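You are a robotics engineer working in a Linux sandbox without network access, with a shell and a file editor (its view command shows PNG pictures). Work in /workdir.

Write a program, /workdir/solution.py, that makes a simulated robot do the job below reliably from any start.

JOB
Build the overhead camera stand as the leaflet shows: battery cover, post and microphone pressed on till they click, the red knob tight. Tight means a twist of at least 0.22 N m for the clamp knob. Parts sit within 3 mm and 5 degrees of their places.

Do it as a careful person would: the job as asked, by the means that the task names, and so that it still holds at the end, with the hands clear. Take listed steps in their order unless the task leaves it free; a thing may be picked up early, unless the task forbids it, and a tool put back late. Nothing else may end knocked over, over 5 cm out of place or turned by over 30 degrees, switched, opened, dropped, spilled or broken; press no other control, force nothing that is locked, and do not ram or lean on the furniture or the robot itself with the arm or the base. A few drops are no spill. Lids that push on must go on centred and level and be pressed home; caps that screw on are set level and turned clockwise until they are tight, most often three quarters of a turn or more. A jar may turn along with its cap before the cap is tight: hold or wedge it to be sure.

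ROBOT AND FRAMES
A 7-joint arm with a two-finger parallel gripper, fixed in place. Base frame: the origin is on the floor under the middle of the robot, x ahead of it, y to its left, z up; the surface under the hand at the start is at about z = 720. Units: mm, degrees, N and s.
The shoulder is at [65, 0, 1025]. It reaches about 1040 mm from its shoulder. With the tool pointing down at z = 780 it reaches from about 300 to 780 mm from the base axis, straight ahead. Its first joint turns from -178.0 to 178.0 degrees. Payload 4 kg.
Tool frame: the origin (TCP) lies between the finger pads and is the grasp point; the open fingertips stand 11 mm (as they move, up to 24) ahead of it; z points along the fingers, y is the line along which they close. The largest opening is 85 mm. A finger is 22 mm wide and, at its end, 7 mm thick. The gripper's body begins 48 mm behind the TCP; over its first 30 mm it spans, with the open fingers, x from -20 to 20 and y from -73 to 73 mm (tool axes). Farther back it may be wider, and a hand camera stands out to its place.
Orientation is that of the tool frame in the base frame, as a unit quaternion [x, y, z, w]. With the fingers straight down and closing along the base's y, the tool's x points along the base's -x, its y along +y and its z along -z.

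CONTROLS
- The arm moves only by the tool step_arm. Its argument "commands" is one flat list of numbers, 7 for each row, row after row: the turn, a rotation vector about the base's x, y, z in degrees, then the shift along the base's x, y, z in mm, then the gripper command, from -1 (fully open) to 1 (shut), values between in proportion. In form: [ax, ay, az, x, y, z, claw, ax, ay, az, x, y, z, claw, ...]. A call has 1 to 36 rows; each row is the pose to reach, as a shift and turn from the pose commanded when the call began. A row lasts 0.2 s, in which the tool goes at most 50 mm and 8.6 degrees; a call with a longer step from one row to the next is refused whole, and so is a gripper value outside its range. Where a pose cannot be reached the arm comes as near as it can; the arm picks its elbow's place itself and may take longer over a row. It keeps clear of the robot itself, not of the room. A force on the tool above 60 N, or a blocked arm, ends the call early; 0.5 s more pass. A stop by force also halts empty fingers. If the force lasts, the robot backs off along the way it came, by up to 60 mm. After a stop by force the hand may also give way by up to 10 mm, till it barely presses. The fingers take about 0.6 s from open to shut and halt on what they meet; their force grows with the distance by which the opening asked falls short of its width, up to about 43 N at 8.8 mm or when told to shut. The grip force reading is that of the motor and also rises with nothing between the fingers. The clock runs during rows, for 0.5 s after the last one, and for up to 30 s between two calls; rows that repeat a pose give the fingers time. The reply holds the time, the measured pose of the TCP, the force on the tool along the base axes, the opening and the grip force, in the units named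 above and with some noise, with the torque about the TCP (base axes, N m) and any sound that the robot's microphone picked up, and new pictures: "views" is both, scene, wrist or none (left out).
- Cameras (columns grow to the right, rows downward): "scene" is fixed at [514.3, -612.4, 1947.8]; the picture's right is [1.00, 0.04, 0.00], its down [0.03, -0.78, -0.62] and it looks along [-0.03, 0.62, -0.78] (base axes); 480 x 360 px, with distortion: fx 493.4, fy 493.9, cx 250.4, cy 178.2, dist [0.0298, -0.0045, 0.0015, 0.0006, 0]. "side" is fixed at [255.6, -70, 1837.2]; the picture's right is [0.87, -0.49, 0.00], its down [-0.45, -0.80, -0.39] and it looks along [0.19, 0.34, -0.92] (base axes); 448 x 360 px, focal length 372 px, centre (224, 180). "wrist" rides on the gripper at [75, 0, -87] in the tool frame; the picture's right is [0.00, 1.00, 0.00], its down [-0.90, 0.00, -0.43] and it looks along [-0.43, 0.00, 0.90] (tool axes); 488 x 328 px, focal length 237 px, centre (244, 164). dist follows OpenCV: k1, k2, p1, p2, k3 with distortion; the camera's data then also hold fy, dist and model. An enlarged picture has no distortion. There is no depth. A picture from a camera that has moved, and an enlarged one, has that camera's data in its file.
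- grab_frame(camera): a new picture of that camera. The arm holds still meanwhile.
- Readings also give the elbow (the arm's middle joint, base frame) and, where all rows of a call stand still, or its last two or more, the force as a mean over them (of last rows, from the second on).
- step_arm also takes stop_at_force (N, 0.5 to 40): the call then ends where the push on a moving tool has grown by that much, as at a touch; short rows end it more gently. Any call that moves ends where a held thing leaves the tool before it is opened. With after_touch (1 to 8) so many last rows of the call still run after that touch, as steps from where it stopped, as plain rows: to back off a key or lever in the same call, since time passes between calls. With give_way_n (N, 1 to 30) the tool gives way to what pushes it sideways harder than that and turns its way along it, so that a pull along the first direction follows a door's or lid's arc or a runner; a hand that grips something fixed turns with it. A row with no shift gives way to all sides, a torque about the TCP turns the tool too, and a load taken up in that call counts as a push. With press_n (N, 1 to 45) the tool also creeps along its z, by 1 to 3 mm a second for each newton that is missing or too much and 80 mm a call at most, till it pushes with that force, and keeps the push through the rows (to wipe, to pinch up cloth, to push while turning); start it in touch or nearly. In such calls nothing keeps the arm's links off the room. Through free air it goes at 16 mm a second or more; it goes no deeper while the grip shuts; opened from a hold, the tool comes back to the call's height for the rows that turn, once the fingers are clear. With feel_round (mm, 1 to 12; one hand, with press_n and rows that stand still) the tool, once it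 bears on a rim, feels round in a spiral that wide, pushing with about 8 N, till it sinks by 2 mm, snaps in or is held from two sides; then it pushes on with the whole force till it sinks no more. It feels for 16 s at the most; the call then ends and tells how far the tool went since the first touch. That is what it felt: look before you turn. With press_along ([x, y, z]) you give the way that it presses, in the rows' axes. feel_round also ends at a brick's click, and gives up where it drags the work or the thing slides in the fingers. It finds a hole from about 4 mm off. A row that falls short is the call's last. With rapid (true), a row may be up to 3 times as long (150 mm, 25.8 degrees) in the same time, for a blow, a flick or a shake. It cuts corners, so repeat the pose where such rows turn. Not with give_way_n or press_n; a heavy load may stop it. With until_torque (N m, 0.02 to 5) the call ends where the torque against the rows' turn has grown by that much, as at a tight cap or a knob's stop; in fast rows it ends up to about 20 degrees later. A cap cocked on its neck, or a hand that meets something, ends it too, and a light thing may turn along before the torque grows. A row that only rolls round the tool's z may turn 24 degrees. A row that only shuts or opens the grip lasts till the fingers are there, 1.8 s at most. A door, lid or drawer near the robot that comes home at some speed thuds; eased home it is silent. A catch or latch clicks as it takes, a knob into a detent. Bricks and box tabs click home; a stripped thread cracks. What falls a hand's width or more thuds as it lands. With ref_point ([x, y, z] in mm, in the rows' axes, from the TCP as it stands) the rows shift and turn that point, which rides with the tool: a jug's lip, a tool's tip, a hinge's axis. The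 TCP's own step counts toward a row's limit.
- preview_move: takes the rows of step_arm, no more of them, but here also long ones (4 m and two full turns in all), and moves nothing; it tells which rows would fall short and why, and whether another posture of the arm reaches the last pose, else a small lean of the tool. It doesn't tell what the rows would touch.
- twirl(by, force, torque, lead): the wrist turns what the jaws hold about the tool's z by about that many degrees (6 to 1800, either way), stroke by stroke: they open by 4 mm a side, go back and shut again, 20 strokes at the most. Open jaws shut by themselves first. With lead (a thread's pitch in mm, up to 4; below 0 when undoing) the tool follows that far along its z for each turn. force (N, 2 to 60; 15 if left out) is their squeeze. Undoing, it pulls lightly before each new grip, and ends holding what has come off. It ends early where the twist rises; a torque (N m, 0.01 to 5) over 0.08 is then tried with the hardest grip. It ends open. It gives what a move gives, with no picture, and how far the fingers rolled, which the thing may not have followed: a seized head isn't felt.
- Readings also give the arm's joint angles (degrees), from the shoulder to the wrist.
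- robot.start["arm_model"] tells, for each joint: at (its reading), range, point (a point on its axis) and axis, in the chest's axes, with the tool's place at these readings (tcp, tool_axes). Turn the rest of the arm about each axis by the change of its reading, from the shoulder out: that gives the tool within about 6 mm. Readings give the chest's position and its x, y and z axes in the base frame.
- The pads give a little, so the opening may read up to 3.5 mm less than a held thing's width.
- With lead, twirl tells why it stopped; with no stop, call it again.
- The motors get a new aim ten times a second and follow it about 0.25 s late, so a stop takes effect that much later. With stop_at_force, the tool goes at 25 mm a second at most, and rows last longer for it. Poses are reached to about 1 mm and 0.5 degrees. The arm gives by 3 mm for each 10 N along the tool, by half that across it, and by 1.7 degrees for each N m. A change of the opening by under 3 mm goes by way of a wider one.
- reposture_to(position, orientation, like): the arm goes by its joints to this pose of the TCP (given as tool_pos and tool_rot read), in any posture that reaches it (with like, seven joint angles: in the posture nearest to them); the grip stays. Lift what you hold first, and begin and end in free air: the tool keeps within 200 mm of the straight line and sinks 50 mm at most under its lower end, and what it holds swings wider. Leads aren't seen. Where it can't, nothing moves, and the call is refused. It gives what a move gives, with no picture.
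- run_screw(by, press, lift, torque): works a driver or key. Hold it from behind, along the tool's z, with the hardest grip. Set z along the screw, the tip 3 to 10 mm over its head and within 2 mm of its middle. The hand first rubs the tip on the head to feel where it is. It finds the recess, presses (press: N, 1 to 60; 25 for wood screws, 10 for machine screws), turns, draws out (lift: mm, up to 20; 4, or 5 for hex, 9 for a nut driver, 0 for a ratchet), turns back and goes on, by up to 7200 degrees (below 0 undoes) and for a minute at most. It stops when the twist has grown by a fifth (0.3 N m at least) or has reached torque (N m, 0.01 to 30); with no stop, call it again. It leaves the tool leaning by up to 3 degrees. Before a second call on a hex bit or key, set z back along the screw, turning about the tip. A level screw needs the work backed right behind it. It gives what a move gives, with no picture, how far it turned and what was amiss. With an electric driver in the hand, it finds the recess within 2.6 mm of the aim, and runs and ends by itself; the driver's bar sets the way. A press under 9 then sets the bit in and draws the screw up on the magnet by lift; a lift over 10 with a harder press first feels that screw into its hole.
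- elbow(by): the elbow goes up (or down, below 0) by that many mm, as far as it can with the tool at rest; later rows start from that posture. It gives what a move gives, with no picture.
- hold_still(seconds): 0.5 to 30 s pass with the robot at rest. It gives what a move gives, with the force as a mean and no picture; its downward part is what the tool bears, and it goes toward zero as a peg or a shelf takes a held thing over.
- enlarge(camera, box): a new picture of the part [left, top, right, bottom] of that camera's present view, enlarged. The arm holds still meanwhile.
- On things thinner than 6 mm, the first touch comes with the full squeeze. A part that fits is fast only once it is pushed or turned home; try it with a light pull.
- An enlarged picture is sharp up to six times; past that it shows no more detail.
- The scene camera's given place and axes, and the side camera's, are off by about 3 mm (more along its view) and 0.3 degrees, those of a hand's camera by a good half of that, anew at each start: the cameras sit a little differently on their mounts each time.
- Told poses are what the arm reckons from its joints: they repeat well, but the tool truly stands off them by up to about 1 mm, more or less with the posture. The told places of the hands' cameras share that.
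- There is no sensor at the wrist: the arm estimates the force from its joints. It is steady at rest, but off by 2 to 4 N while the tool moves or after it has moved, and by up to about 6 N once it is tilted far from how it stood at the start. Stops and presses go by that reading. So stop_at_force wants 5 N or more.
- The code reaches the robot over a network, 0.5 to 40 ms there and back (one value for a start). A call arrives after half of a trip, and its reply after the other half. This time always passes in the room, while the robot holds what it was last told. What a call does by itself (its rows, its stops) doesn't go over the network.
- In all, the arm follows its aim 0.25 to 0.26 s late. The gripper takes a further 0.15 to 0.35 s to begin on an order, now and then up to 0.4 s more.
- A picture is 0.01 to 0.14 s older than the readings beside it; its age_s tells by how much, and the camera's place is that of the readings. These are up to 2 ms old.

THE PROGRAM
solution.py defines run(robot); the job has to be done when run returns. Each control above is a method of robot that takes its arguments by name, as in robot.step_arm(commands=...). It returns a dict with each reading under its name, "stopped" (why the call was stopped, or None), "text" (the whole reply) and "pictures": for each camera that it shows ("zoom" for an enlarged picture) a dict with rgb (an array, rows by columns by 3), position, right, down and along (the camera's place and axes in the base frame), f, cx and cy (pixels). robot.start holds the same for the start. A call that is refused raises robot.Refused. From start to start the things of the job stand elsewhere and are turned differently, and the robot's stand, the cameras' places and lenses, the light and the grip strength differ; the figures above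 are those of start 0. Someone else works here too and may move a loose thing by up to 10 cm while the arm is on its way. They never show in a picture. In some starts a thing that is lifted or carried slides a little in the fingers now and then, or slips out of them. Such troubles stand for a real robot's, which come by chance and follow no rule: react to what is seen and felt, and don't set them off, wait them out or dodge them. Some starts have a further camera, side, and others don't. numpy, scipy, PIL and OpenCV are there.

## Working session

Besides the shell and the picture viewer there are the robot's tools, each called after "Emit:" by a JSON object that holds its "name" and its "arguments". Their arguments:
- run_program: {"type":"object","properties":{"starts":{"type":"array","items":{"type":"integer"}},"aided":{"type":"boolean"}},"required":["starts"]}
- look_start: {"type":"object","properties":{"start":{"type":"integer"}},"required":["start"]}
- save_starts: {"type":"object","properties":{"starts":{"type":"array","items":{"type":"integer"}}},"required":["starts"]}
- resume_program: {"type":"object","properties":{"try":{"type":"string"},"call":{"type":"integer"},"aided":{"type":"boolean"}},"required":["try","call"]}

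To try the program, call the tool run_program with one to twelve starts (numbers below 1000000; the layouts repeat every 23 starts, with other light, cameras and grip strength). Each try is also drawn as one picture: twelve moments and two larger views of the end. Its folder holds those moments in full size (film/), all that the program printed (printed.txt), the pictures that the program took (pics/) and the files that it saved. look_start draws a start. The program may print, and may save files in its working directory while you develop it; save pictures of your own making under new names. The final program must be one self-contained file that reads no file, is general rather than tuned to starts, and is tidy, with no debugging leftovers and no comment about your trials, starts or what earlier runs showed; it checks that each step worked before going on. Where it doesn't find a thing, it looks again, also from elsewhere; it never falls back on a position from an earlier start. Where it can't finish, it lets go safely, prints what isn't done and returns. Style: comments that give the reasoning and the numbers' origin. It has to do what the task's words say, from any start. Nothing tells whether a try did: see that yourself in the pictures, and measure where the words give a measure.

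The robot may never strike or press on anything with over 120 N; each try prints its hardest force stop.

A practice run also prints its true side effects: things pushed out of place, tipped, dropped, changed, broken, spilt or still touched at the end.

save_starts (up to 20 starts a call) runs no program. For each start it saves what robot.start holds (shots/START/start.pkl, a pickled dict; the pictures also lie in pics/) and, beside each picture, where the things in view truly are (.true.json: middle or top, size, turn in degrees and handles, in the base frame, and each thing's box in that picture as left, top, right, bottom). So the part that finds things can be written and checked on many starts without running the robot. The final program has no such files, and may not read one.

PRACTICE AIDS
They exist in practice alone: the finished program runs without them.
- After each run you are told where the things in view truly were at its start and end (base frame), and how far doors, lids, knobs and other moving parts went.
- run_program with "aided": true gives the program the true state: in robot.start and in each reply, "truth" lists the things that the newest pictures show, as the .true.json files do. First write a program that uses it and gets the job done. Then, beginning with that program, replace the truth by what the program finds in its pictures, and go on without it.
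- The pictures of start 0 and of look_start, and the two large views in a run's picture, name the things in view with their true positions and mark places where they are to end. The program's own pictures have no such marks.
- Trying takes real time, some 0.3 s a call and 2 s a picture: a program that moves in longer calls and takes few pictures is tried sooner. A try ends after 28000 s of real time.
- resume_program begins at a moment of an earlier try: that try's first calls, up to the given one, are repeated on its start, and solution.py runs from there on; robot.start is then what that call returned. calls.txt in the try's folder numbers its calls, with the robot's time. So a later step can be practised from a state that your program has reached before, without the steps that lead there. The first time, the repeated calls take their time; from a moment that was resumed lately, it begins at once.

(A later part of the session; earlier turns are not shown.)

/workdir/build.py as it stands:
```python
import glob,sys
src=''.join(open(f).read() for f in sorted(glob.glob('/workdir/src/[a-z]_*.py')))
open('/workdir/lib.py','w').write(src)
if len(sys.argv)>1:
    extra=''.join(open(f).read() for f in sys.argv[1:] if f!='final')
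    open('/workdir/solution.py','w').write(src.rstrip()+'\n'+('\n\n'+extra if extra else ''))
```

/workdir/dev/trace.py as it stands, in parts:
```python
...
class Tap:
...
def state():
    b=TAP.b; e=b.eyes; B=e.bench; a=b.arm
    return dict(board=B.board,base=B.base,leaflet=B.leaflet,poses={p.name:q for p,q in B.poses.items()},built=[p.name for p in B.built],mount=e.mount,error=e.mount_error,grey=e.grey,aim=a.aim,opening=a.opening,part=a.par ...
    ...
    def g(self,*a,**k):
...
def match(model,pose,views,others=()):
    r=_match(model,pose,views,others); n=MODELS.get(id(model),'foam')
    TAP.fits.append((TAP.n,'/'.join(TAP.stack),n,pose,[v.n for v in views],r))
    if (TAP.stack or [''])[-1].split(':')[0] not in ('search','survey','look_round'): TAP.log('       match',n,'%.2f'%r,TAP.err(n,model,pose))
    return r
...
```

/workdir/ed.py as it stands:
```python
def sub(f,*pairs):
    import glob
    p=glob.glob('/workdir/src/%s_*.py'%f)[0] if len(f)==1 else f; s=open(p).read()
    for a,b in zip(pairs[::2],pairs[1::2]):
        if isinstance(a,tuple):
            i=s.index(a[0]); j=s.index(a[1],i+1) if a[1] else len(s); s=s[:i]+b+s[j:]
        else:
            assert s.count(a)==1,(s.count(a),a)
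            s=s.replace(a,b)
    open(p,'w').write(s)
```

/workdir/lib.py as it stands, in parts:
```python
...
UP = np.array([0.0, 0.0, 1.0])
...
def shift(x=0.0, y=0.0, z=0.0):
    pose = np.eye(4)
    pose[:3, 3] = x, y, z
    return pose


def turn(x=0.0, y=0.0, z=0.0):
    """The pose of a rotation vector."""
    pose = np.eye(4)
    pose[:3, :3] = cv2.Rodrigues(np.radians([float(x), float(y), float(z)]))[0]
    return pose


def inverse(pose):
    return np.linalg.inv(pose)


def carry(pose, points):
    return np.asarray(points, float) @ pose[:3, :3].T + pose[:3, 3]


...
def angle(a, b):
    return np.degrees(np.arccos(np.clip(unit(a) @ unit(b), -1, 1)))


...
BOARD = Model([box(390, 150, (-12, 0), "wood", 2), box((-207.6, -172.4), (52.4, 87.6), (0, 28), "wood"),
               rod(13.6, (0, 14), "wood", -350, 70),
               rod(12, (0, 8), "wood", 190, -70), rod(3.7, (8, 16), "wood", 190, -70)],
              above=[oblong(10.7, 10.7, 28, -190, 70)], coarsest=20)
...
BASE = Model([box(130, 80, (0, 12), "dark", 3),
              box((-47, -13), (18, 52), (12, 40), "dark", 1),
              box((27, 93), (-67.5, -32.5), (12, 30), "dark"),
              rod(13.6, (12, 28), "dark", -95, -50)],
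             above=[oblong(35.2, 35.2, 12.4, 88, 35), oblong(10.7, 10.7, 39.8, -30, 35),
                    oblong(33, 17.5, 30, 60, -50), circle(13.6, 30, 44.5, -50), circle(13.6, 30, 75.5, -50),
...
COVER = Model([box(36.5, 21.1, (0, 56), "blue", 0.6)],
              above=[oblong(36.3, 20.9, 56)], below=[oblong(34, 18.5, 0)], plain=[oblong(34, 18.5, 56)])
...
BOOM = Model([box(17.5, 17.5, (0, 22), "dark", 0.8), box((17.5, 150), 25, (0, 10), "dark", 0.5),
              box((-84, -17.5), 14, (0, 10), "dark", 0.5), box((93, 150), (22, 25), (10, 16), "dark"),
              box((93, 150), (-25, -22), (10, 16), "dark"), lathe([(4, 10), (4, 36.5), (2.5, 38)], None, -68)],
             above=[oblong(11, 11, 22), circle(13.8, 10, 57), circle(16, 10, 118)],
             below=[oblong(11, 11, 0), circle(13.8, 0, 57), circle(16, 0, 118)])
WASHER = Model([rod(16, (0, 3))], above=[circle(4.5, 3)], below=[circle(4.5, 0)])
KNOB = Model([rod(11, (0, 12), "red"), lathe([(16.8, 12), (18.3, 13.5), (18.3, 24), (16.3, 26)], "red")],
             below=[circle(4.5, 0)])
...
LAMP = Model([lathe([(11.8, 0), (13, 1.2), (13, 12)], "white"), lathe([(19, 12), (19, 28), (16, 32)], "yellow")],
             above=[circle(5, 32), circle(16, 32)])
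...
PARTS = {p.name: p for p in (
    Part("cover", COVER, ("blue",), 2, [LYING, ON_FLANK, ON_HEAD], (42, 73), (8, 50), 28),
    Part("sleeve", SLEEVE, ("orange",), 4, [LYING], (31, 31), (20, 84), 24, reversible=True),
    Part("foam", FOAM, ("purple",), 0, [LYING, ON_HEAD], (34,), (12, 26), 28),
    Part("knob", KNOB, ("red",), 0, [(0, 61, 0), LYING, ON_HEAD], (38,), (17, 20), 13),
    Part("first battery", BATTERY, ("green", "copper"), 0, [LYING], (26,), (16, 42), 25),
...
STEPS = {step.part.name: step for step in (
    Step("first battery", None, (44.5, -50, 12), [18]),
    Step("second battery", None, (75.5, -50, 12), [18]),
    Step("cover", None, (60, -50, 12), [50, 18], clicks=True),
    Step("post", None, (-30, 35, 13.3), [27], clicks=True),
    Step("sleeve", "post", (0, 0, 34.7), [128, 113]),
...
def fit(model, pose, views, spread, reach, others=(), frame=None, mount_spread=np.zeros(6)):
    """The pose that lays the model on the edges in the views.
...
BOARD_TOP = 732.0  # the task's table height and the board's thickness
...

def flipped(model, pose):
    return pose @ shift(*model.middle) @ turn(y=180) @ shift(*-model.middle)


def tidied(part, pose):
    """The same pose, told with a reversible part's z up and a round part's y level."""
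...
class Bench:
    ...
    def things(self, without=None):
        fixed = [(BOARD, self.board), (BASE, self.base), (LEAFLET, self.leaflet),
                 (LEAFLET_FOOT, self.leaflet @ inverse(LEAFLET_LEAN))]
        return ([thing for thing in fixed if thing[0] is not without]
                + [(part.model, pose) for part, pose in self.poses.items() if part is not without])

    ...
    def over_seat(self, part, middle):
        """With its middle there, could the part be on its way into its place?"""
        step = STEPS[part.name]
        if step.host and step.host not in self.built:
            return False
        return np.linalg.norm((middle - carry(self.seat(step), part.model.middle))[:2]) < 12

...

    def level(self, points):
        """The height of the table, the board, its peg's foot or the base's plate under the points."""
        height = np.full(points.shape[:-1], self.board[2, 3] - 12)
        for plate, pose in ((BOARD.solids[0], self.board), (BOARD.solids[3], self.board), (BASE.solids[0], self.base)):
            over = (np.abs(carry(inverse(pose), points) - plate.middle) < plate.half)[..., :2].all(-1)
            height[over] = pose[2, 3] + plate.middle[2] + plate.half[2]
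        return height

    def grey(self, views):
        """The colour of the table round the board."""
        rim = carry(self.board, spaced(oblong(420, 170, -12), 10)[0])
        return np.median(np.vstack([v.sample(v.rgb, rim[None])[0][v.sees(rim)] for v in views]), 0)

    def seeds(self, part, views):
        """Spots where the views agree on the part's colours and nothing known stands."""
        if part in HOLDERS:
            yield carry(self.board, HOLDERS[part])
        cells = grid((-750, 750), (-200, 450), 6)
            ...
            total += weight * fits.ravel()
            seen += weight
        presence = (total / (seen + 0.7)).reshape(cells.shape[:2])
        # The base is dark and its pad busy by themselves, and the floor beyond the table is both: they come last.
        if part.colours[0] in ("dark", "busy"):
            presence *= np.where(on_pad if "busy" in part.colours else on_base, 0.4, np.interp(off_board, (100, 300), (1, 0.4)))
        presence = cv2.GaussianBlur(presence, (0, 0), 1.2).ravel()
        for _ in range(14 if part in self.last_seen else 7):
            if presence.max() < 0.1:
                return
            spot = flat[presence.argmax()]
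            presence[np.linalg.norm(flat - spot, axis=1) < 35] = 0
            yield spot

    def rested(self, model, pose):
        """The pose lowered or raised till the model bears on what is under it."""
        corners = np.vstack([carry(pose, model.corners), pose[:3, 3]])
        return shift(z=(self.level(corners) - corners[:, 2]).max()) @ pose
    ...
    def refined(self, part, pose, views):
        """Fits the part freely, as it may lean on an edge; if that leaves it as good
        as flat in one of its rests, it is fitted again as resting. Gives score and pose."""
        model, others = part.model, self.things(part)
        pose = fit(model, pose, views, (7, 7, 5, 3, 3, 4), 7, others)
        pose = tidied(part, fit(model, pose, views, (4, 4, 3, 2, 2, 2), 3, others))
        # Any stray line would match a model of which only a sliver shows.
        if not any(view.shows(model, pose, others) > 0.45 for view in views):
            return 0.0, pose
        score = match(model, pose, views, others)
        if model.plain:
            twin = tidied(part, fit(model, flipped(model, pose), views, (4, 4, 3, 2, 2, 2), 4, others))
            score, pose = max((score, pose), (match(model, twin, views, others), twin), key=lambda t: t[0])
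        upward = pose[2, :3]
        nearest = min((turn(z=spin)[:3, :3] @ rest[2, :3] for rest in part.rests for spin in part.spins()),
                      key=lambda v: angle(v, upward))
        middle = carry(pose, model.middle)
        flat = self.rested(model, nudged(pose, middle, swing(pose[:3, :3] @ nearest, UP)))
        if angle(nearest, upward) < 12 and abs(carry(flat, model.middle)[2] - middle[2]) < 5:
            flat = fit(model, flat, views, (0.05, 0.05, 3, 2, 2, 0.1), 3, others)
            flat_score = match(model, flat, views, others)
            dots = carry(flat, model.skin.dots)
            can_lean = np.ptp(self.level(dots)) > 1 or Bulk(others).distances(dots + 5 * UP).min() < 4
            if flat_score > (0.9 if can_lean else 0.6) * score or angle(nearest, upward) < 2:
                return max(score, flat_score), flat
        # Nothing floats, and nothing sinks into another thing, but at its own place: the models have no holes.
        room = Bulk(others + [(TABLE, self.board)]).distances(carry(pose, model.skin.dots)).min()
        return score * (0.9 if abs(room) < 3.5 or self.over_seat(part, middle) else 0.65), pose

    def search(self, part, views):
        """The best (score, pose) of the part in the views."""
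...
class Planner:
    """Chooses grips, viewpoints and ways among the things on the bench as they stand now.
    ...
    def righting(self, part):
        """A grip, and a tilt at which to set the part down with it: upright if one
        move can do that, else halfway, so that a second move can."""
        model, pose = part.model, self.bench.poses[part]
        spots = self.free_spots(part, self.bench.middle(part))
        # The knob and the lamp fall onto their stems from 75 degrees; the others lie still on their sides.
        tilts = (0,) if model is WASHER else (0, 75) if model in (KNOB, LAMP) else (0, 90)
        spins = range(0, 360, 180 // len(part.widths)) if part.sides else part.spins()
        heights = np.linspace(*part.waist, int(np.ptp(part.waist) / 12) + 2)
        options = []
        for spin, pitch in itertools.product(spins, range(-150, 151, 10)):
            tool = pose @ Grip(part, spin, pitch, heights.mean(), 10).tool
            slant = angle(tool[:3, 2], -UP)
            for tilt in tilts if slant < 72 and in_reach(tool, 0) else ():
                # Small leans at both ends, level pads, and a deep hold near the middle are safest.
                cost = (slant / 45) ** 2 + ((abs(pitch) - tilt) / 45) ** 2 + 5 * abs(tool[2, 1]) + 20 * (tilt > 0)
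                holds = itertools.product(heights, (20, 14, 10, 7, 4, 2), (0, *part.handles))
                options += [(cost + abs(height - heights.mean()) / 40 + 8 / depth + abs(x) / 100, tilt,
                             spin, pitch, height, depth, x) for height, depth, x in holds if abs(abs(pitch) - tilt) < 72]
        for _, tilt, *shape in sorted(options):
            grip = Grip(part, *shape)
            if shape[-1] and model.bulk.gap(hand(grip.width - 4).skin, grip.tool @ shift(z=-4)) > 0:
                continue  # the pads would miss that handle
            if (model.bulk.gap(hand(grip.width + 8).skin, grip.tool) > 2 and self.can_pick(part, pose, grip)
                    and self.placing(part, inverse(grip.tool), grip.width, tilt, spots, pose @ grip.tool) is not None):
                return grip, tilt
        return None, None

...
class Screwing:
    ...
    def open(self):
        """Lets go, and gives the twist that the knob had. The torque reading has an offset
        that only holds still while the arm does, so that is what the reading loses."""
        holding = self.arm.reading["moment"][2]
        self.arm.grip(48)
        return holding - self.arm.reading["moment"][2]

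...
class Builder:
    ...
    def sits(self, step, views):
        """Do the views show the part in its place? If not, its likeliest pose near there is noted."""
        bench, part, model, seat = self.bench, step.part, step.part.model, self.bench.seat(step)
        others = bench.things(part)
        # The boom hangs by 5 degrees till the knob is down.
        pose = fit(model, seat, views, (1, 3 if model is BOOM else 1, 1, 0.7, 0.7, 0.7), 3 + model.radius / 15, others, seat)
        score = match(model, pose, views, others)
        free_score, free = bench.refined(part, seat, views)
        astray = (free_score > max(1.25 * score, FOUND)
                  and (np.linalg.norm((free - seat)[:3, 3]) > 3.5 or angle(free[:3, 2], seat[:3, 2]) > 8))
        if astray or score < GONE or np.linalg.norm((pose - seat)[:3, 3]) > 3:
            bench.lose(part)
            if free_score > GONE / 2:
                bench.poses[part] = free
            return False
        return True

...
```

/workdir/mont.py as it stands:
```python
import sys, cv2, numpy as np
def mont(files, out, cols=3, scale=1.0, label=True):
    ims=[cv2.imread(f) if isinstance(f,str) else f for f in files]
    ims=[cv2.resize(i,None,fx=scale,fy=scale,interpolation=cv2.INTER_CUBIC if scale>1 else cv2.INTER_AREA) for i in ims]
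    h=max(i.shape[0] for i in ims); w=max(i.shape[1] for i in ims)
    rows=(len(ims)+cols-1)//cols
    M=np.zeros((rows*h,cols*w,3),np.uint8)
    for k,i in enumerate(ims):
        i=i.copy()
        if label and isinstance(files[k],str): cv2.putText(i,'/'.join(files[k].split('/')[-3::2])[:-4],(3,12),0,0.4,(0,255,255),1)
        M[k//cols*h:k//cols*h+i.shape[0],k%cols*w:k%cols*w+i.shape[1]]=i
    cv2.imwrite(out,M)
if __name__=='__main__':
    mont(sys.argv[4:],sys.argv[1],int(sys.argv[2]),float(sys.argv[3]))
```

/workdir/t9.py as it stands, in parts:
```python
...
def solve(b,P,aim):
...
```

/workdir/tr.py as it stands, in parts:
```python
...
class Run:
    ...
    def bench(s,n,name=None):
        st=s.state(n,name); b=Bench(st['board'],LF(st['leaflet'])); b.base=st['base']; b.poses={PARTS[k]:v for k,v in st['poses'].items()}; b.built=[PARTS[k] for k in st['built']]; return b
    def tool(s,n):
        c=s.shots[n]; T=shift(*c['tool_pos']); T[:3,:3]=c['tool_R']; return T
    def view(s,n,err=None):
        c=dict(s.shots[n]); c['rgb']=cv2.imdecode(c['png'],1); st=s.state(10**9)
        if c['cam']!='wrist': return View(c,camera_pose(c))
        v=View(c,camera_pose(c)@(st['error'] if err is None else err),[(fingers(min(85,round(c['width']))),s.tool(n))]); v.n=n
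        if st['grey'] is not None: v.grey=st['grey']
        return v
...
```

```bash
cd /workdir && cat > tmp/q.py <<'EOF'
from ed import sub
sub('d', ("    def level(self", "    def grey"), '''    def level(self, points):
        """The height of what is under the points: the table, the board, its peg's foot,
        the base's plate or, for points that high, the fitted cover or boom."""
        height = np.full(points.shape[:-1], self.board[2, 3] - 12)
        plates = [(BOARD.solids[0], self.board), (BOARD.solids[3], self.board), (BASE.solids[0], self.base)]
        for plate, pose in plates + self.shelves():
            top = carry(pose, plate.middle)[2] + plate.half[2]
            over = (np.abs(carry(inverse(pose), points) - plate.middle) < plate.half)[..., :2].all(-1)
            height[over & (np.maximum(points[..., 2], BOARD_TOP) > top - 20)] = top
        return height

    def shelves(self):
        """The posed solids high on the stand that are wide enough for a fallen part to stay on."""
        wide = {PARTS["cover"]: COVER.solids[0], PARTS["boom"]: BOOM.solids[1]}
        return [(solid, self.poses[part]) for part, solid in wide.items() if part in self.built]

''',
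"""            if presence.max() < 0.1:
                return
""", """            if presence.max() < 0.1:
                break
""",
"""            yield spot

""", """            yield spot
        for (plate, pose), share in itertools.product(self.shelves(), (-0.4, 0.5, 0, -0.8, 0.9)):
            yield carry(pose, plate.middle + plate.half * (share, 0, 1)) + 5 * UP

""",
"""def flipped(model, pose):
""", """def flipped(model, pose):
    \"\"\"The pose upside down, with the same outline from above.\"\"\"
    if model is BOOM:
        return pose @ shift(z=10) @ turn(x=180)
""", "        if model.plain:\n", "        if model.plain or model is BOOM:\n",
"""        return score * (0.9 if abs(room) < 3.5 or self.over_seat(part, middle) else 0.65), pose
""", """        in_hole = self.over_seat(part, middle) or room < 0 and self.level(middle) > BOARD_TOP + 100
        return score * (0.9 if abs(room) < 3.5 or in_hole else 0.65), pose
""", "# Nothing floats, and nothing sinks into another thing, but at its own place: the models have no holes.",
"# Nothing floats or sinks into another thing, but at its own place or on the boom: the models have no holes.")
sub('f', """        # The knob and the lamp fall onto their stems from 75 degrees; the others lie still on their sides.
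        tilts = (0,) if model is WASHER else (0, 75) if model in (KNOB, LAMP) else (0, 90)
""", """        # From these tilts, knob, lamp and boom tip the right way up; the others lie still on their sides.
        tilts = {WASHER: (0,), KNOB: (0, 75), LAMP: (0, 75), BOOM: (0, 55, 70)}.get(model, (0, 90))
""", "+ 20 * (tilt > 0)", "+ tilt / 4")
sub('h', ("        bench, part, model, seat = self.bench, step.part", "        score = match(model, pose, views, others)\n        free_score"),
"""        bench, part, model, seat = self.bench, step.part, step.part.model, self.bench.seat(step)
        if model in (BOOM, WASHER):  # till the knob is down, the boom hangs on the sleeve's edge
            seat = seat @ shift(z=1.5 if model is BOOM else 2.5) @ turn(y=5)
        others = bench.things(part)
        pose = fit(model, seat, views, (1, 1.5, 1, 0.7, 0.7, 0.7), 3 + model.radius / 15, others, seat)
""")
EOF
python3 -c "exec(open('tmp/q.py').read())" && python3 build.py dev/trace.py && cat > t12.py <<'EOF'
from tr import *
import glob,collections
if sys.argv[1]=='lost':
    for rn,name,tag in (('031_start49','weight','recover:weight/look_round'),('031_start56','washer','recover:washer/look_round')):
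        R=Run(rn); ns=R.ns(tag)[:2]; b=R.bench(ns[0]); P=PARTS[name]; b.poses.pop(P,None); b.last_seen[P]=np.zeros(3); t0=time.time()
        s,p=b.search(P,[R.view(n) for n in ns]); print(rn,ns,s,p is not None and (carry(p,P.model.middle),angle(p[:3,2],UP)),time.time()-t0)
        b.poses[P]=p
        from t9 import solve
        print(solve(b,P,R.state(ns[0])['aim']))
    R=Run('031_start57'); ns=[n for n in R.ns('look_closely:boom')][-2:]; b=R.bench(ns[0]); P=PARTS['boom']
    s,p=b.refined(P,b.poses[P],[R.view(n) for n in ns]); print(s,angle(p[:3,2],UP))
    b.poses[P]=p; g,t=Planner(b,P).righting(P); print(g and angle(g.tool[:3,2],-UP),t)
else:
    D=collections.defaultdict(list)
    for rn in sorted(r[5:] for r in glob.glob(sys.argv[1])):
        R=Run(rn)
        for (n,name),st in list(R.states.items()):
            if name!='inspect': continue
            ns=[m for m in R.shots if m>n][:2]; part=R.shots[ns[0]]['tag'].split(':')[-1]; step=STEPS[part]; b=R.bench(n,name); model=step.part.model
            views=[R.view(m) for m in ns]; seat=b.seat(step)
            if model in (BOOM,WASHER): seat=seat@shift(z=1.5 if model is BOOM else 2.5)@turn(y=5)
            o=b.things(step.part); pose=fit(model,seat,views,(1,1.5,1,.7,.7,.7),3+model.radius/15,o,seat); sc=match(model,pose,views,o); fs,free=b.refined(step.part,seat,views)
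            D[part].append((np.linalg.norm((pose-seat)[:2,3]),(pose-seat)[2,3],sc,fs/sc))
    for k,v in D.items(): print(k,len(v),'lat,z,score,ratio min',np.min(v,0),'max',np.max(v,0))
EOF
export OMP_NUM_THREADS=1; python3 t12.py lost & python3 t12.py 'runs/0[23][134]_*'; wait
```

```text
031_start49 [546, 548] 0.6117308805882841 (array([524.91, 287.79, 893.43]), np.float64(0.0023833213293260103)) 8.613720417022705
(True, [])
031_start56 [240, 242] 0.8763350684219483 (array([540.86, 215.88, 801.68]), np.float64(0.0011663369876802698)) 1.6547739505767822
(True, [])
0.08590190040200486 92.80769342449238
50.0 0
first battery 21 lat,z,score,ratio min [ 0.06 -0.74  0.73  1.  ] max [1.2  0.7  0.78 1.01]
second battery 21 lat,z,score,ratio min [ 0.24 -0.36  0.7   1.  ] max [1.1  1.25 0.8  1.01]
sleeve 21 lat,z,score,ratio min [ 0.17 -1.39  0.72  0.89] max [1.27 0.08 0.86 0.91]
boom 21 lat,z,score,ratio min [ 0.76 -1.03  0.08  0.87] max [2.84 0.63 0.77 1.48]
washer 18 lat,z,score,ratio min [ 0.44 -0.39  0.86  0.9 ] max [1.42 1.44 0.94 0.92]
weight 15 lat,z,score,ratio min [ 0.15 -0.    0.62  0.9 ] max [1.59 2.05 0.84 0.9 ]
lamp 15 lat,z,score,ratio min [0.36 0.07 0.67 0.89] max [1.55 1.39 0.84 0.91]
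camera 15 lat,z,score,ratio min [ 0.19 -0.82  0.67  0.88] max [1.52 1.6  0.9  0.91]
foam 36 lat,z,score,ratio min [ 0.15 -1.02  0.02  0.9 ] max [1.37 1.5  0.74 4.21]
mic 3 lat,z,score,ratio min [0.72 0.16 0.8  1.  ] max [0.98 0.57 0.84 1.01]
```

```bash
cd /workdir && ls && wc -l src/*.py && cat src/h_build.py
```

```text
bak
build.py
data.py
dev
dims.py
ed.py
lib.py
lst.py
meas.py
mont.py
pics
probe_lib.py
runs
shots
sl.py
solution.py
src
start0
t.py
t10.py
t11.py
t12.py
t2.py
t3.py
t4.py
t5.py
t6.py
t7.py
t8.py
t9.py
tmp
tr.py
v.py
   232 src/a_geom.py
   168 src/b_models.py
   276 src/c_vision.py
   268 src/d_bench.py
   148 src/e_arm.py
   305 src/f_plan.py
   230 src/g_eyes.py
   563 src/h_build.py
  2190 total
# ---------------------------------------------------------------- building

# Where to try next after landing on a rim, in the tool's x and y. The holes have about
# 1 mm of play, and the camera's slanting view is least sure along x.
MISSES = [(0, 0), (0, 0), (0.9, 0), (-0.9, 0), (0, 0.9), (0, -0.9), (1.8, 0), (-1.8, 0)]
TOUCH = 6.0  # N; the force reading is off by up to 4 N on a moving arm
PUSH = 5.5  # mm past a touch; the arm gives 1 mm for about 2 N, and a catch takes 5 N
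TIGHT = 0.33  # N m; the 0.22 asked for, and twice the error of the reading


class Screwing:
    """Turns the knob on its stud, stroke by stroke. Unless the knob is pushed down meanwhile, the twist
    lifts the post out of its catch. A stop by torque would let that push off, so the end is felt for in steps."""

    RUN = 360 * THREAD_LENGTH / THREAD_PITCH

    def __init__(self, arm):
        self.arm, self.tight = arm, False
        grip = Grip(arm.part, 0, 0, arm.part.top, arm.part.depth)
        self.centred = arm.aim @ arm.held @ turn(z=heading(inverse(arm.held)[:2, 0])) @ grip.tool
        self.askew = inverse(self.centred) @ arm.aim  # till the first new grip
        self.turned = self.wound = 0.0  # the knob in all, and the wrist
        # The last joint has to stay within 140 degrees of its middle.
        self.first, self.last = arm.reading["joint angles"][6] + np.array([-140, 140])
        self.strains = []

    def pose(self, height):
        sunk = THREAD_PITCH * min(self.turned, self.RUN + 360) / 360
        return shift(z=height - sunk) @ self.centred @ turn(z=self.wound) @ self.askew

    def twist(self, by):
        """Turns on, and says whether that seems to have taken more than the turns before."""
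        arm, rows, count = self.arm, [self.pose(-PUSH)], int(abs(by) / 8) + 1
        for _ in range(count):
            self.turned += by / count
            self.wound += by / count
            rows.append(self.pose(-PUSH))
        if arm.play(rows):
            left = turn_between(rows[-1], arm.aim)[2]
            left = (left + 10) % 360 - 10 if by > 0 else left
            self.turned, self.wound = self.turned - left, self.wound - left
        # Two rough measures: the reading, and how far the arm gives (1.7 degrees for each N m).
        self.strains.append(0.3 * arm.reading["moment"][2] + 0.7 * turn_between(arm.aim, arm.pose)[2] / 1.7)
        return self.strains[-1] - np.median(self.strains) > 0.2

    def open(self):
        """Lets go, and gives the twist that the knob had. The torque reading has an offset
        that only holds still while the arm does, so that is what the reading loses."""
        holding = self.arm.reading["moment"][2]
        self.arm.grip(48)
        return holding - self.arm.reading["moment"][2]

    def shut(self):
        self.arm.go(self.pose(0), 6)
        self.arm.grip(0)
        if self.arm.width < 30:
            raise Dropped("it has come off the stud")

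    def ease(self):
        """From a grip on the knob to an open hand, a quarter turn back."""
        self.tight = False
        self.twist(-90)
        self.open()

    def tighten(self):
        """From a grip on the knob to an open hand. Notes whether it was measured as tight."""
        torques = [0.0]
        while True:
            free_run = self.RUN - 330 - self.turned  # the thread may take up to a turn early
            if torques[-1] > 0.15:
                self.twist((TIGHT + 0.1 - torques[-1]) / 0.013)  # the twist grows by 0.013 N m a degree
            elif free_run > 1:
                self.twist(min(self.last - self.wound, free_run))
            else:
                while self.wound < self.last and not self.twist(10):
                    pass
            torques.append(self.open())
            self.askew = np.eye(4)
            # Weak fingers may slip on the knob a little short of the aim.
            if torques[-1] > TIGHT or sum(torque > 0.15 for torque in torques) > 8 or self.turned > 2 * self.RUN:
                self.tight = max(torques) > TIGHT - 0.06
                return
            if self.wound > self.last - 30:
                self.arm.go(self.pose(0))
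                self.arm.roll(self.first - self.wound)
                self.wound = self.first
            self.shut()


class Builder:
    """Does the steps."""

    def __init__(self, robot):
        self.arm = Arm(robot)
        self.eyes = Eyes(robot, self.arm)
        self.screwing = None  # the knob's, once that is on its stud
        self.flaws = {}  # what may be amiss with parts that are built in, and whether it is

    @property
    def bench(self):
        return self.eyes.bench

    def landing(self, step):
        return self.bench.seat(step) @ shift(z=step.bears)

    def pick(self, part, grip):
        arm, bench, model = self.arm, self.bench, part.model
        travel(arm, Planner(bench), bench.poses[part] @ grip.tool @ shift(z=-grip.standoff), grip.opening)
        # A last look, since someone may have moved it while the hand was on its way.
        views, others = [self.eyes.picture(carry(bench.poses[part], model.corners), 12)], bench.things(part)
        pose = fit(model, bench.poses[part], views, (0.1, 0.1, 0.7, 1.5, 1.5, 0.2), 4, others)
        if match(model, pose, views, others) < GONE:
            raise Setback("it has been moved")
        bench.poses[part] = pose
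        tool = pose @ grip.tool
        stop = arm.go(tool @ shift(z=-grip.standoff / 2), 5, stop_at_force=1.5 * TOUCH)
        if not stop:
            arm.trim()
            stop = arm.go(tool, 4, stop_at_force=1.5 * TOUCH)
        if stop:
            bench.snags.append(tool)
            arm.go(tool @ shift(z=-grip.standoff))
            raise Setback("the fingers met something on the way in")
        # The foam takes 2 N for a squeeze of 5 mm, which is many times its weight.
        squeeze = 5 if model is FOAM else 0
        arm.grip(grip.width - squeeze if squeeze else 0)
        if abs(arm.width + squeeze - grip.width) > 4:
            arm.grip(grip.opening)
            arm.go(tool @ shift(z=-grip.standoff))
            raise Setback("the fingers didn't close on it")
        arm.part, arm.held = part, inverse(arm.pose) @ bench.poses.pop(part)
        arm.held[1, 3] = inverse(grip.tool)[1, 3]
        if not part.sides:  # told with its y between the pads
            arm.held = arm.held @ turn(z=heading(arm.held[1, :2]) - 90)
        stop = arm.go(shift(*grip.lift) @ arm.aim, 8)
        if stop:
            raise Setback(stop)

    def hand_over(self):
        """From here on the held part counts as standing where it is."""
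        arm = self.arm
        self.bench.poses[arm.part] = arm.pose @ arm.held
        arm.part = arm.held = None

    def release(self, standoff):
        """Opens a little and backs the hand off along its fingers."""
        arm, before, rocks = self.arm, self.arm.pose, 0
        self.hand_over()
        arm.grip(arm.width + 14)
        # If a pad stays caught on a fitted part, opening pulls the hand aside. It is rocked free, gently at first.
        while abs((inverse(before) @ arm.pose)[1, 3]) > 2 and rocks < 4:
            rocks += 1
            swivels = rocks * np.array([1, 2, 2, 1, 0, -1, -2, -2, -1, 0])
            arm.play([before @ PADS @ turn(y=swivel) @ inverse(PADS) for swivel in swivels])
        arm.go(arm.aim @ shift(z=-standoff), 15)
        if rocks:
            self.eyes.find_base()
            self.secure()

    def set_down(self, tilt=0):
        """Stands the held part on a free spot."""
        arm = self.arm
        for _ in range(3):
            planner = Planner(self.bench, spare=0.4)
            for _ in range(2):  # once more there, in case it has slid on the way
                self.eyes.look_at_held()
                spots = planner.free_spots(arm.part, carry(arm.pose @ arm.held, arm.part.model.middle))
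                tool = planner.placing(arm.part, arm.held, arm.width, tilt, spots, arm.aim)
                if tool is None:
                    raise Setback("there is no way to set it down")
                travel(arm, planner, shift(z=30) @ tool)
            if not arm.go(shift(z=8) @ tool, 4, stop_at_force=TOUCH):
                arm.trim()
                arm.go(tool, 2, stop_at_force=TOUCH)
                return self.release(60)
            self.bench.snags.append(tool)
            arm.go(shift(z=50) @ arm.aim)
        raise Setback("something is in the way at every free spot")

    def stand_up(self, part, spare=1.0):
        """Moves a part to a free spot, upright or on the way to that. Says whether it could be gripped."""
        grip, tilt = Planner(self.bench, part, spare).righting(part)
        if grip:
            self.pick(part, grip)
            self.set_down(tilt)
        return grip is not None

    def shove(self, part):
        """Pushes a part out of a tight spot with the shut fingertips. Says whether there was a way to."""
        arm = self.arm
        tool, way = Planner(self.bench, part, spare=0.5).shoving(part)
        if tool is None:
            return False
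        travel(arm, Planner(self.bench), tool @ shift(z=-60), 0)
        self.bench.snags.append(tool)  # should this not help, it is no use doing it again
        if not arm.go(tool, 4, stop_at_force=1.5 * TOUCH):
            arm.go(shift(*way) @ tool, 4, stop_at_force=1.5 * TOUCH)
            self.bench.poses[part] = shift(*(arm.aim - tool)[:3, 3] - 4 * unit(way)) @ self.bench.poses[part]
            arm.go(shift(*-6 * unit(way)) @ arm.aim)
        arm.go(arm.aim @ shift(z=-60), 10)
        return True

    def make_room(self, part):
        """Moves the nearest loose part that can be in the open hand's way. Says whether there was one."""
        bench = self.bench

        def gap(other):
            return other.model.bulk.gap(part.model.skin, inverse(bench.poses[other]) @ bench.poses[part], 100)

        for other in sorted((p for p in bench.loose() if p is not part and gap(p) < 50), key=gap):
            self.eyes.locate(other)
            if self.stand_up(other):
                self.eyes.locate(other)
                return True
        return False

    def fetch(self, step):
        """Picks the step's part up the way it has to be held, standing it up first if need be."""
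        part = step.part
        for _ in range(8):
            self.eyes.locate(part)
            for spare in (1.0, 0.3):  # the hand goes in by touch, so a close fit is worth a try
                grip = Planner(self.bench, part, spare).fitting_grip(step, self.landing(step))
                if grip:
                    return self.pick(part, grip)
                if self.stand_up(part, spare):
                    break
            else:
                if not (self.make_room(part) or self.shove(part)):
                    raise Setback("there is no room to grip it")
        raise Setback("it won't stand up")

    def take_aim(self, step):
        """Looks at the held part and its host from right beside the place, where the errors
        of arm and camera are the same for both. Gives the tool's pose with the part landed."""
        arm, bench, planner = self.arm, self.bench, Planner(self.bench, spare=0.4)
        spin = planner.fitting_spin(step, self.landing(step), arm.held, arm.width)
        if spin is None:
            raise Setback("the hand has no room at its place")
        mouth = carry(self.landing(step), circle(16, step.entries[-1])[::4])
        over = shift(z=step.entries[0]) @ self.landing(step) @ turn(z=spin) @ inverse(arm.held)
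        options = []
        for offset in itertools.product((0, -30, -55), (0, -45, 45), (-18, -45, -75)):
            tool = over @ shift(*offset)
            if in_reach(tool) and planner.room(tool, arm.width, arm.part, arm.held) > 10:
                screens = Bulk(planner.things + [(fingers(arm.width), tool), (arm.part.model, tool @ arm.held)])
                hidden = screens.hides(mouth + 2 * UP, (tool @ self.eyes.mount)[:3, 3]).any(0).mean()
                options.append((hidden + np.linalg.norm(offset) / 250, tool))
        if not options:
            raise Setback("the hand has no room over its place")
        travel(arm, planner, min(options, key=lambda o: o[0])[1])
        self.eyes.look_at_host(step.host, mouth)
        self.eyes.look_at_held()
        home = self.landing(step) @ turn(z=spin) @ inverse(arm.held)
        # Pushed in aslant, a part would swivel on between the pads; held by its stud, the post would spin.
        if (angle(home[:3, 2], -UP) > 12 or arm.width < min(arm.part.widths) - 8
                or not Planner(bench, spare=0.4).can_fit(step, home, arm.width)):
            raise Setback("it has slid too far in the fingers")
        return home

    def lower(self, step, home):
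        """Lowers the part by touch, creeping at each rim. Says whether it got all the way down."""
        arm = self.arm
        top = step.entries[0] + 4
        travel(arm, Planner(self.bench), shift(z=top + 16) @ home)
        for height in (top + 8, top):
            arm.go(shift(z=height) @ home, 4)
            arm.trim()
        arm.clicked = False
        heights = [top]
        while heights[-1] > 0.5:
            # A stop comes 0.25 s late: 1 mm a row keeps a landing under 10 N.
            careful = any(-3 < heights[-1] - rim < 7 for rim in (*step.entries, -2))
            heights.append(max(heights[-1] - (1 if careful else 4), 0.5))
        arm.play([shift(z=height) @ home for height in heights], stop_at_force=TOUCH)
        left = (arm.pose - home)[2, 3]
        if 2.5 < left < step.entries[-1] - 4:  # it is in, and merely rubs
            arm.go(shift(z=0.5 - left) @ arm.aim, 1.5, stop_at_force=2 * TOUCH)
            left = (arm.pose - home)[2, 3]
        if left > 2.5 and not arm.clicked:
            arm.go(shift(z=top + 14 - left) @ arm.aim, 10)
            return False
        return True

    def press(self):
        """Presses the held part till its catch clicks, with 20 N at most: beyond that it slides in the fingers."""
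        arm, start = self.arm, self.arm.aim
        for depth in (4.5, 7, 10):
            arm.go(shift(z=-depth) @ start, 1.5)
            if arm.clicked:
                break
        arm.go(shift(z=-2) @ start)
        return arm.clicked

    def push_on(self, part):
        """Presses on a fitted part's top with the shut fingertips."""
        arm, bench = self.arm, self.bench
        tool = Planner(bench, part, spare=0.4).from_above(bench.seat(STEPS[part.name]) @ shift(z=part.top), 0, 90)
        travel(arm, Planner(bench), shift(z=40) @ tool, 0)
        arm.go(shift(z=-PUSH) @ tool, 3, stop_at_force=2.5 * TOUCH)
        arm.go(shift(z=30) @ tool, 8)

    def close_round(self, part, tips, width, leeway=0):
        """Sets a part straight: closes the fingers just to its width, with their tips at that pose."""
        arm, bench, opening = self.arm, self.bench, min(width + 35, FULL_OPENING)
        tips = tips @ shift(z=fingertips(width) - fingertips(opening))  # they come forward as they close
        tool = Planner(bench, part, spare=0.4).from_above(tips, opening, leeway)
        travel(arm, Planner(bench), shift(z=50) @ tool, opening)
        arm.go(shift(z=30) @ tool, 5)
        arm.trim()
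        if not arm.go(tool, 4, stop_at_force=TOUCH):
            for play in (16, 8, 0.5, 14):  # in steps, so as not to fling it
                arm.grip(width + play)
        arm.go(shift(z=50) @ tool, 10)

    def work_down(self, step):
        """Pushes the foam home, and sets it straight if it has cocked. Gripped and
        pulled off for a new try, it would take the microphone along."""
        bench, part = self.bench, step.part
        for _ in range(3):
            seated = self.inspect(step)
            if not (seated or part in bench.poses and bench.over_seat(part, bench.middle(part))):
                return False
            if not seated:
                cocked = inverse(bench.seat(step)) @ bench.poses[part]
                tips = shift(z=cocked[2, 3] + part.top - part.depth) @ turn(z=heading(cocked[:2, 2]) + 90)
                self.close_round(part, bench.seat(step) @ tips, part.widths[0], leeway=90)
            self.push_on(part)
            if seated:
                return True
        return self.inspect(step)

    def secure(self):
        """If a catch has been heard to let go, presses home all that are in, each by what stands on it."""
        built = self.bench.built
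        for _ in range(3):
            if not self.arm.popped:
                break
            self.arm.popped = False
            for pile in (("cover",), ("knob", "post"), ("foam", "mic")):
                for part in [PARTS[name] for name in pile if PARTS[name] in built][:1]:
                    self.push_on(part)
        self.flaws["a catch keeps letting go"] = self.arm.popped

    def boom_line(self):
        """Where the boom belongs, whatever the post's play in its socket."""
        return self.bench.base @ STEPS["post"].place @ STEPS["boom"].place

    def boom_miss(self):
        """Measures the boom. Gives how far the camera's hole stands to the left of where it belongs."""
        bench, boom = self.bench, PARTS["boom"]
        views = self.eyes.look(carry(self.boom_line(), BOOM.skin.dots[::7]), 20, 280, 2)
        bench.move_base(fit(BASE, bench.base, views, (0.02, 0.02, 0.5, 1.5, 1.5, 0.2), 4, bench.things(BASE)))
        pose, others = self.boom_line(), bench.things(boom)
        for reach in (12, 4):
            pose = fit(BOOM, pose, views, (0.5, 1, 3, 1, 1, 0.5), reach, others, pose)
        bench.poses[boom] = pose
        return (inverse(self.boom_line()) @ pose @ STEPS["camera"].place)[1, 3]

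    def take_knob(self):
        screwing = self.screwing
        moved = (self.bench.seat(STEPS["knob"]) - screwing.centred)[:2, 3]
        if np.linalg.norm(moved) > 2.5:  # more than two measures of one place differ by
            screwing.centred = shift(*moved) @ screwing.centred
        screwing.wound = screwing.first + 90
        travel(self.arm, Planner(self.bench), screwing.pose(40), 56)
        screwing.shut()

    def leave_knob(self):
        self.bench.poses[PARTS["knob"]] = self.bench.seat(STEPS["knob"])
        self.arm.go(self.screwing.pose(40), 15)

    def clamp(self, step):
        """Screws the held knob tight."""
        self.screwing = Screwing(self.arm)
        self.hand_over()
        self.screwing.tighten()
        self.leave_knob()
        if not (self.screwing.tight or self.inspect(step)):
            raise Setback("its thread doesn't take")
        self.bench.built.append(step.part)
        # Of the 3 mm allowed, the camera's play in its hole takes up to 1 mm, and this measure's error 0.5.
        self.align(0.8)

    def align(self, tolerance):
        """The knob drags the boom round on its way down. If that ends out
        of line, the knob is eased by a quarter turn and the boom set straight."""
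        lead = 1.3  # mm at the camera's hole: about as far as tightening again drags it
        for again in range(5):
            miss = self.boom_miss()
            self.flaws["the boom is out of line"] = abs(miss) > 2.5
            if abs(miss) < tolerance + 0.2 * again and self.screwing.tight or again == 4:
                return
            lead -= np.clip(miss / 2, -1, 1) if again else 0
            self.take_knob()
            self.screwing.ease()
            self.leave_knob()
            try:
                self.close_round(PARTS["boom"], self.boom_line() @ shift(125, lead, 2), 50)
            finally:
                self.take_knob()
                self.screwing.tighten()
                self.leave_knob()

    def sits(self, step, views):
        """Do the views show the part in its place? If not, its likeliest pose near there is noted."""
        bench, part, model, seat = self.bench, step.part, step.part.model, self.bench.seat(step)
        if model in (BOOM, WASHER):  # till the knob is down, the boom hangs on the sleeve's edge
            seat = seat @ shift(z=1.5 if model is BOOM else 2.5) @ turn(y=5)
        others = bench.things(part)
        pose = fit(model, seat, views, (1, 1.5, 1, 0.7, 0.7, 0.7), 3 + model.radius / 15, others, seat)
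        score = match(model, pose, views, others)
        free_score, free = bench.refined(part, seat, views)
        astray = (free_score > max(1.25 * score, FOUND)
                  and (np.linalg.norm((free - seat)[:3, 3]) > 3.5 or angle(free[:3, 2], seat[:3, 2]) > 8))
        if astray or score < GONE or np.linalg.norm((pose - seat)[:3, 3]) > 3:
            bench.lose(part)
            if free_score > GONE / 2:
                bench.poses[part] = free
            return False
        return True

    def inspect(self, step):
        """Looks at a part's place from two sides. Says whether it sits there."""
        model, seat = step.part.model, self.bench.seat(step)
        self.bench.poses[step.part] = seat
        return self.sits(step, self.eyes.look(carry(seat, model.skin.dots[::7]), 20, 220 + model.radius / 2, 2))

    def settled(self, step):
        return self.work_down(step) if step.part.model is FOAM else self.inspect(step)

    def do(self, step):
        arm, part = self.arm, step.part
        self.fetch(step)
        if not any(self.lower(step, self.take_aim(step) @ shift(*miss)) for miss in MISSES):
            raise Setback("it won't go in")
        if part.model is KNOB:
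            return self.clamp(step)
        if part.model is BOOM:
            arm.roll(-3)  # about as far as the knob will drag it the other way
        if part.model is FOAM:  # on 4 mm of the microphone it would cock
            arm.go(shift(z=5 - step.bears) @ arm.aim, 1.5, stop_at_force=2 * TOUCH)
        clicked = step.clicks and self.press()
        self.release(part.depth + 25)
        self.bench.poses[part] = self.bench.seat(step)
        if step.clicks and not clicked:
            raise Setback("it hasn't clicked")
        # A catch only clicks with its part in place.
        if not (clicked or self.settled(step)):
            raise Setback("it doesn't sit in its place")
        self.bench.built.append(part)

    def let_go(self):
        """Empties the hand without dropping anything: on a free spot, else on whatever is below."""
        arm, part = self.arm, self.arm.part
        for tilt in (0, 90, angle(arm.held[:3, 2], -UP)):
            try:
                return self.set_down(tilt)
            except Dropped:
                raise
            except Setback:
                continue
        arm.go(shift(z=BOARD_TOP - 12 - arm.aim[2, 3]) @ arm.aim, 4, stop_at_force=TOUCH)
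        self.release(40)
        self.bench.lose(part)

    def recover(self, step, setback):
        """Frees the hand after a setback and looks at what that may have changed."""
        arm, bench = self.arm, self.bench
        if arm.part and not isinstance(setback, Dropped):
            with contextlib.suppress(Dropped):
                self.let_go()
        fallen = arm.part
        if fallen:
            self.hand_over()
            bench.lose(fallen)
        # The fingers may still touch the part, or have shut on what it was going over.
        if fallen or arm.opening < arm.width - 3:
            arm.grip(arm.width + 12)
        for _ in range(6):
            if Planner(bench).room(arm.aim, arm.width) >= WIDE or arm.go(shift(z=30) @ arm.aim, 10):
                break
        self.eyes.find_base()
        # The foam clings to the microphone more firmly than the catch does.
        if step.part.model is FOAM and step.host in bench.built and not self.inspect(STEPS[step.host.name]):
            bench.built.remove(step.host)
        slid_in = fallen is step.part and bench.over_seat(fallen, bench.last_seen[fallen])
        if slid_in and not step.clicks and fallen.model is not KNOB and self.settled(step):
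            bench.built.append(fallen)
        elif fallen:
            self.eyes.look_round(bench.last_seen[fallen])

    def complete(self, step):
        """Does a step, mending setbacks. Raises if they go on."""
        setback = None
        for _ in range(8):
            try:
                if setback:
                    self.recover(step, setback)
                for part in (step.host, step.part):
                    if part and part not in self.bench.built:
                        self.do(STEPS[part.name])
                return self.secure()
            except (Setback, self.arm.robot.Refused) as trouble:
                setback = trouble
                print(f"{step.part.name}: {setback}")
        raise setback

    def check_stand(self):
        """Looks whether the boom is still in line, and the parts that merely rest on the stand still there."""
        bench = self.bench
        self.align(2.0)
        self.secure()
        steps = [STEPS[name] for name in ("weight", "lamp", "camera", "foam")]
        dots = np.vstack([carry(bench.seat(step), step.part.model.skin.dots[::7]) for step in steps])
        views = self.eyes.look(dots, 10, 320, 3)
        for step in steps:
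            if not (self.sits(step, views) or self.inspect(step)):
                bench.built.remove(step.part)

    def build(self):
        eyes = self.eyes
        eyes.find_bench()
        eyes.calibrate()
        # No way is planned low over the bench while a part is unaccounted for, if looking again can help it.
        for yaws in (YAWS, (60, 90), (-60, -90)):
            if len(self.bench.poses) < len(PARTS):
                eyes.survey(yaws)
        for _ in range(3):
            if self.missing():
                for name in self.missing():
                    self.complete(STEPS[name])
                self.check_stand()

    def missing(self):
        return [name for name, step in STEPS.items() if not self.bench or step.part not in self.bench.built]

    def undone(self):
        """What is left to do, in words."""
        flaws = {**self.flaws, "the knob isn't tight": self.screwing and not self.screwing.tight}
        return [f"the {name} isn't in place" for name in self.missing()] + [flaw for flaw in flaws if flaws[flaw]]

    def withdraw(self):
        """Ends with the hand empty, open and well above everything."""
        with contextlib.suppress(Dropped):
            if self.arm.part:
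                self.let_go()
        self.arm.part = None
        travel(self.arm, Planner(self.bench), overhead(self.arm.aim))
        self.arm.grip(FULL_OPENING)


def run(robot):
    builder = Builder(robot)
    for task in (builder.build, builder.withdraw):
        try:
            task()
        except (Setback, robot.Refused) as setback:
            print("Gave up:", setback)
        if not builder.bench:
            break
    undone = builder.undone()
    print("Not done: " + "; ".join(undone) if undone else "The stand is built.")
```

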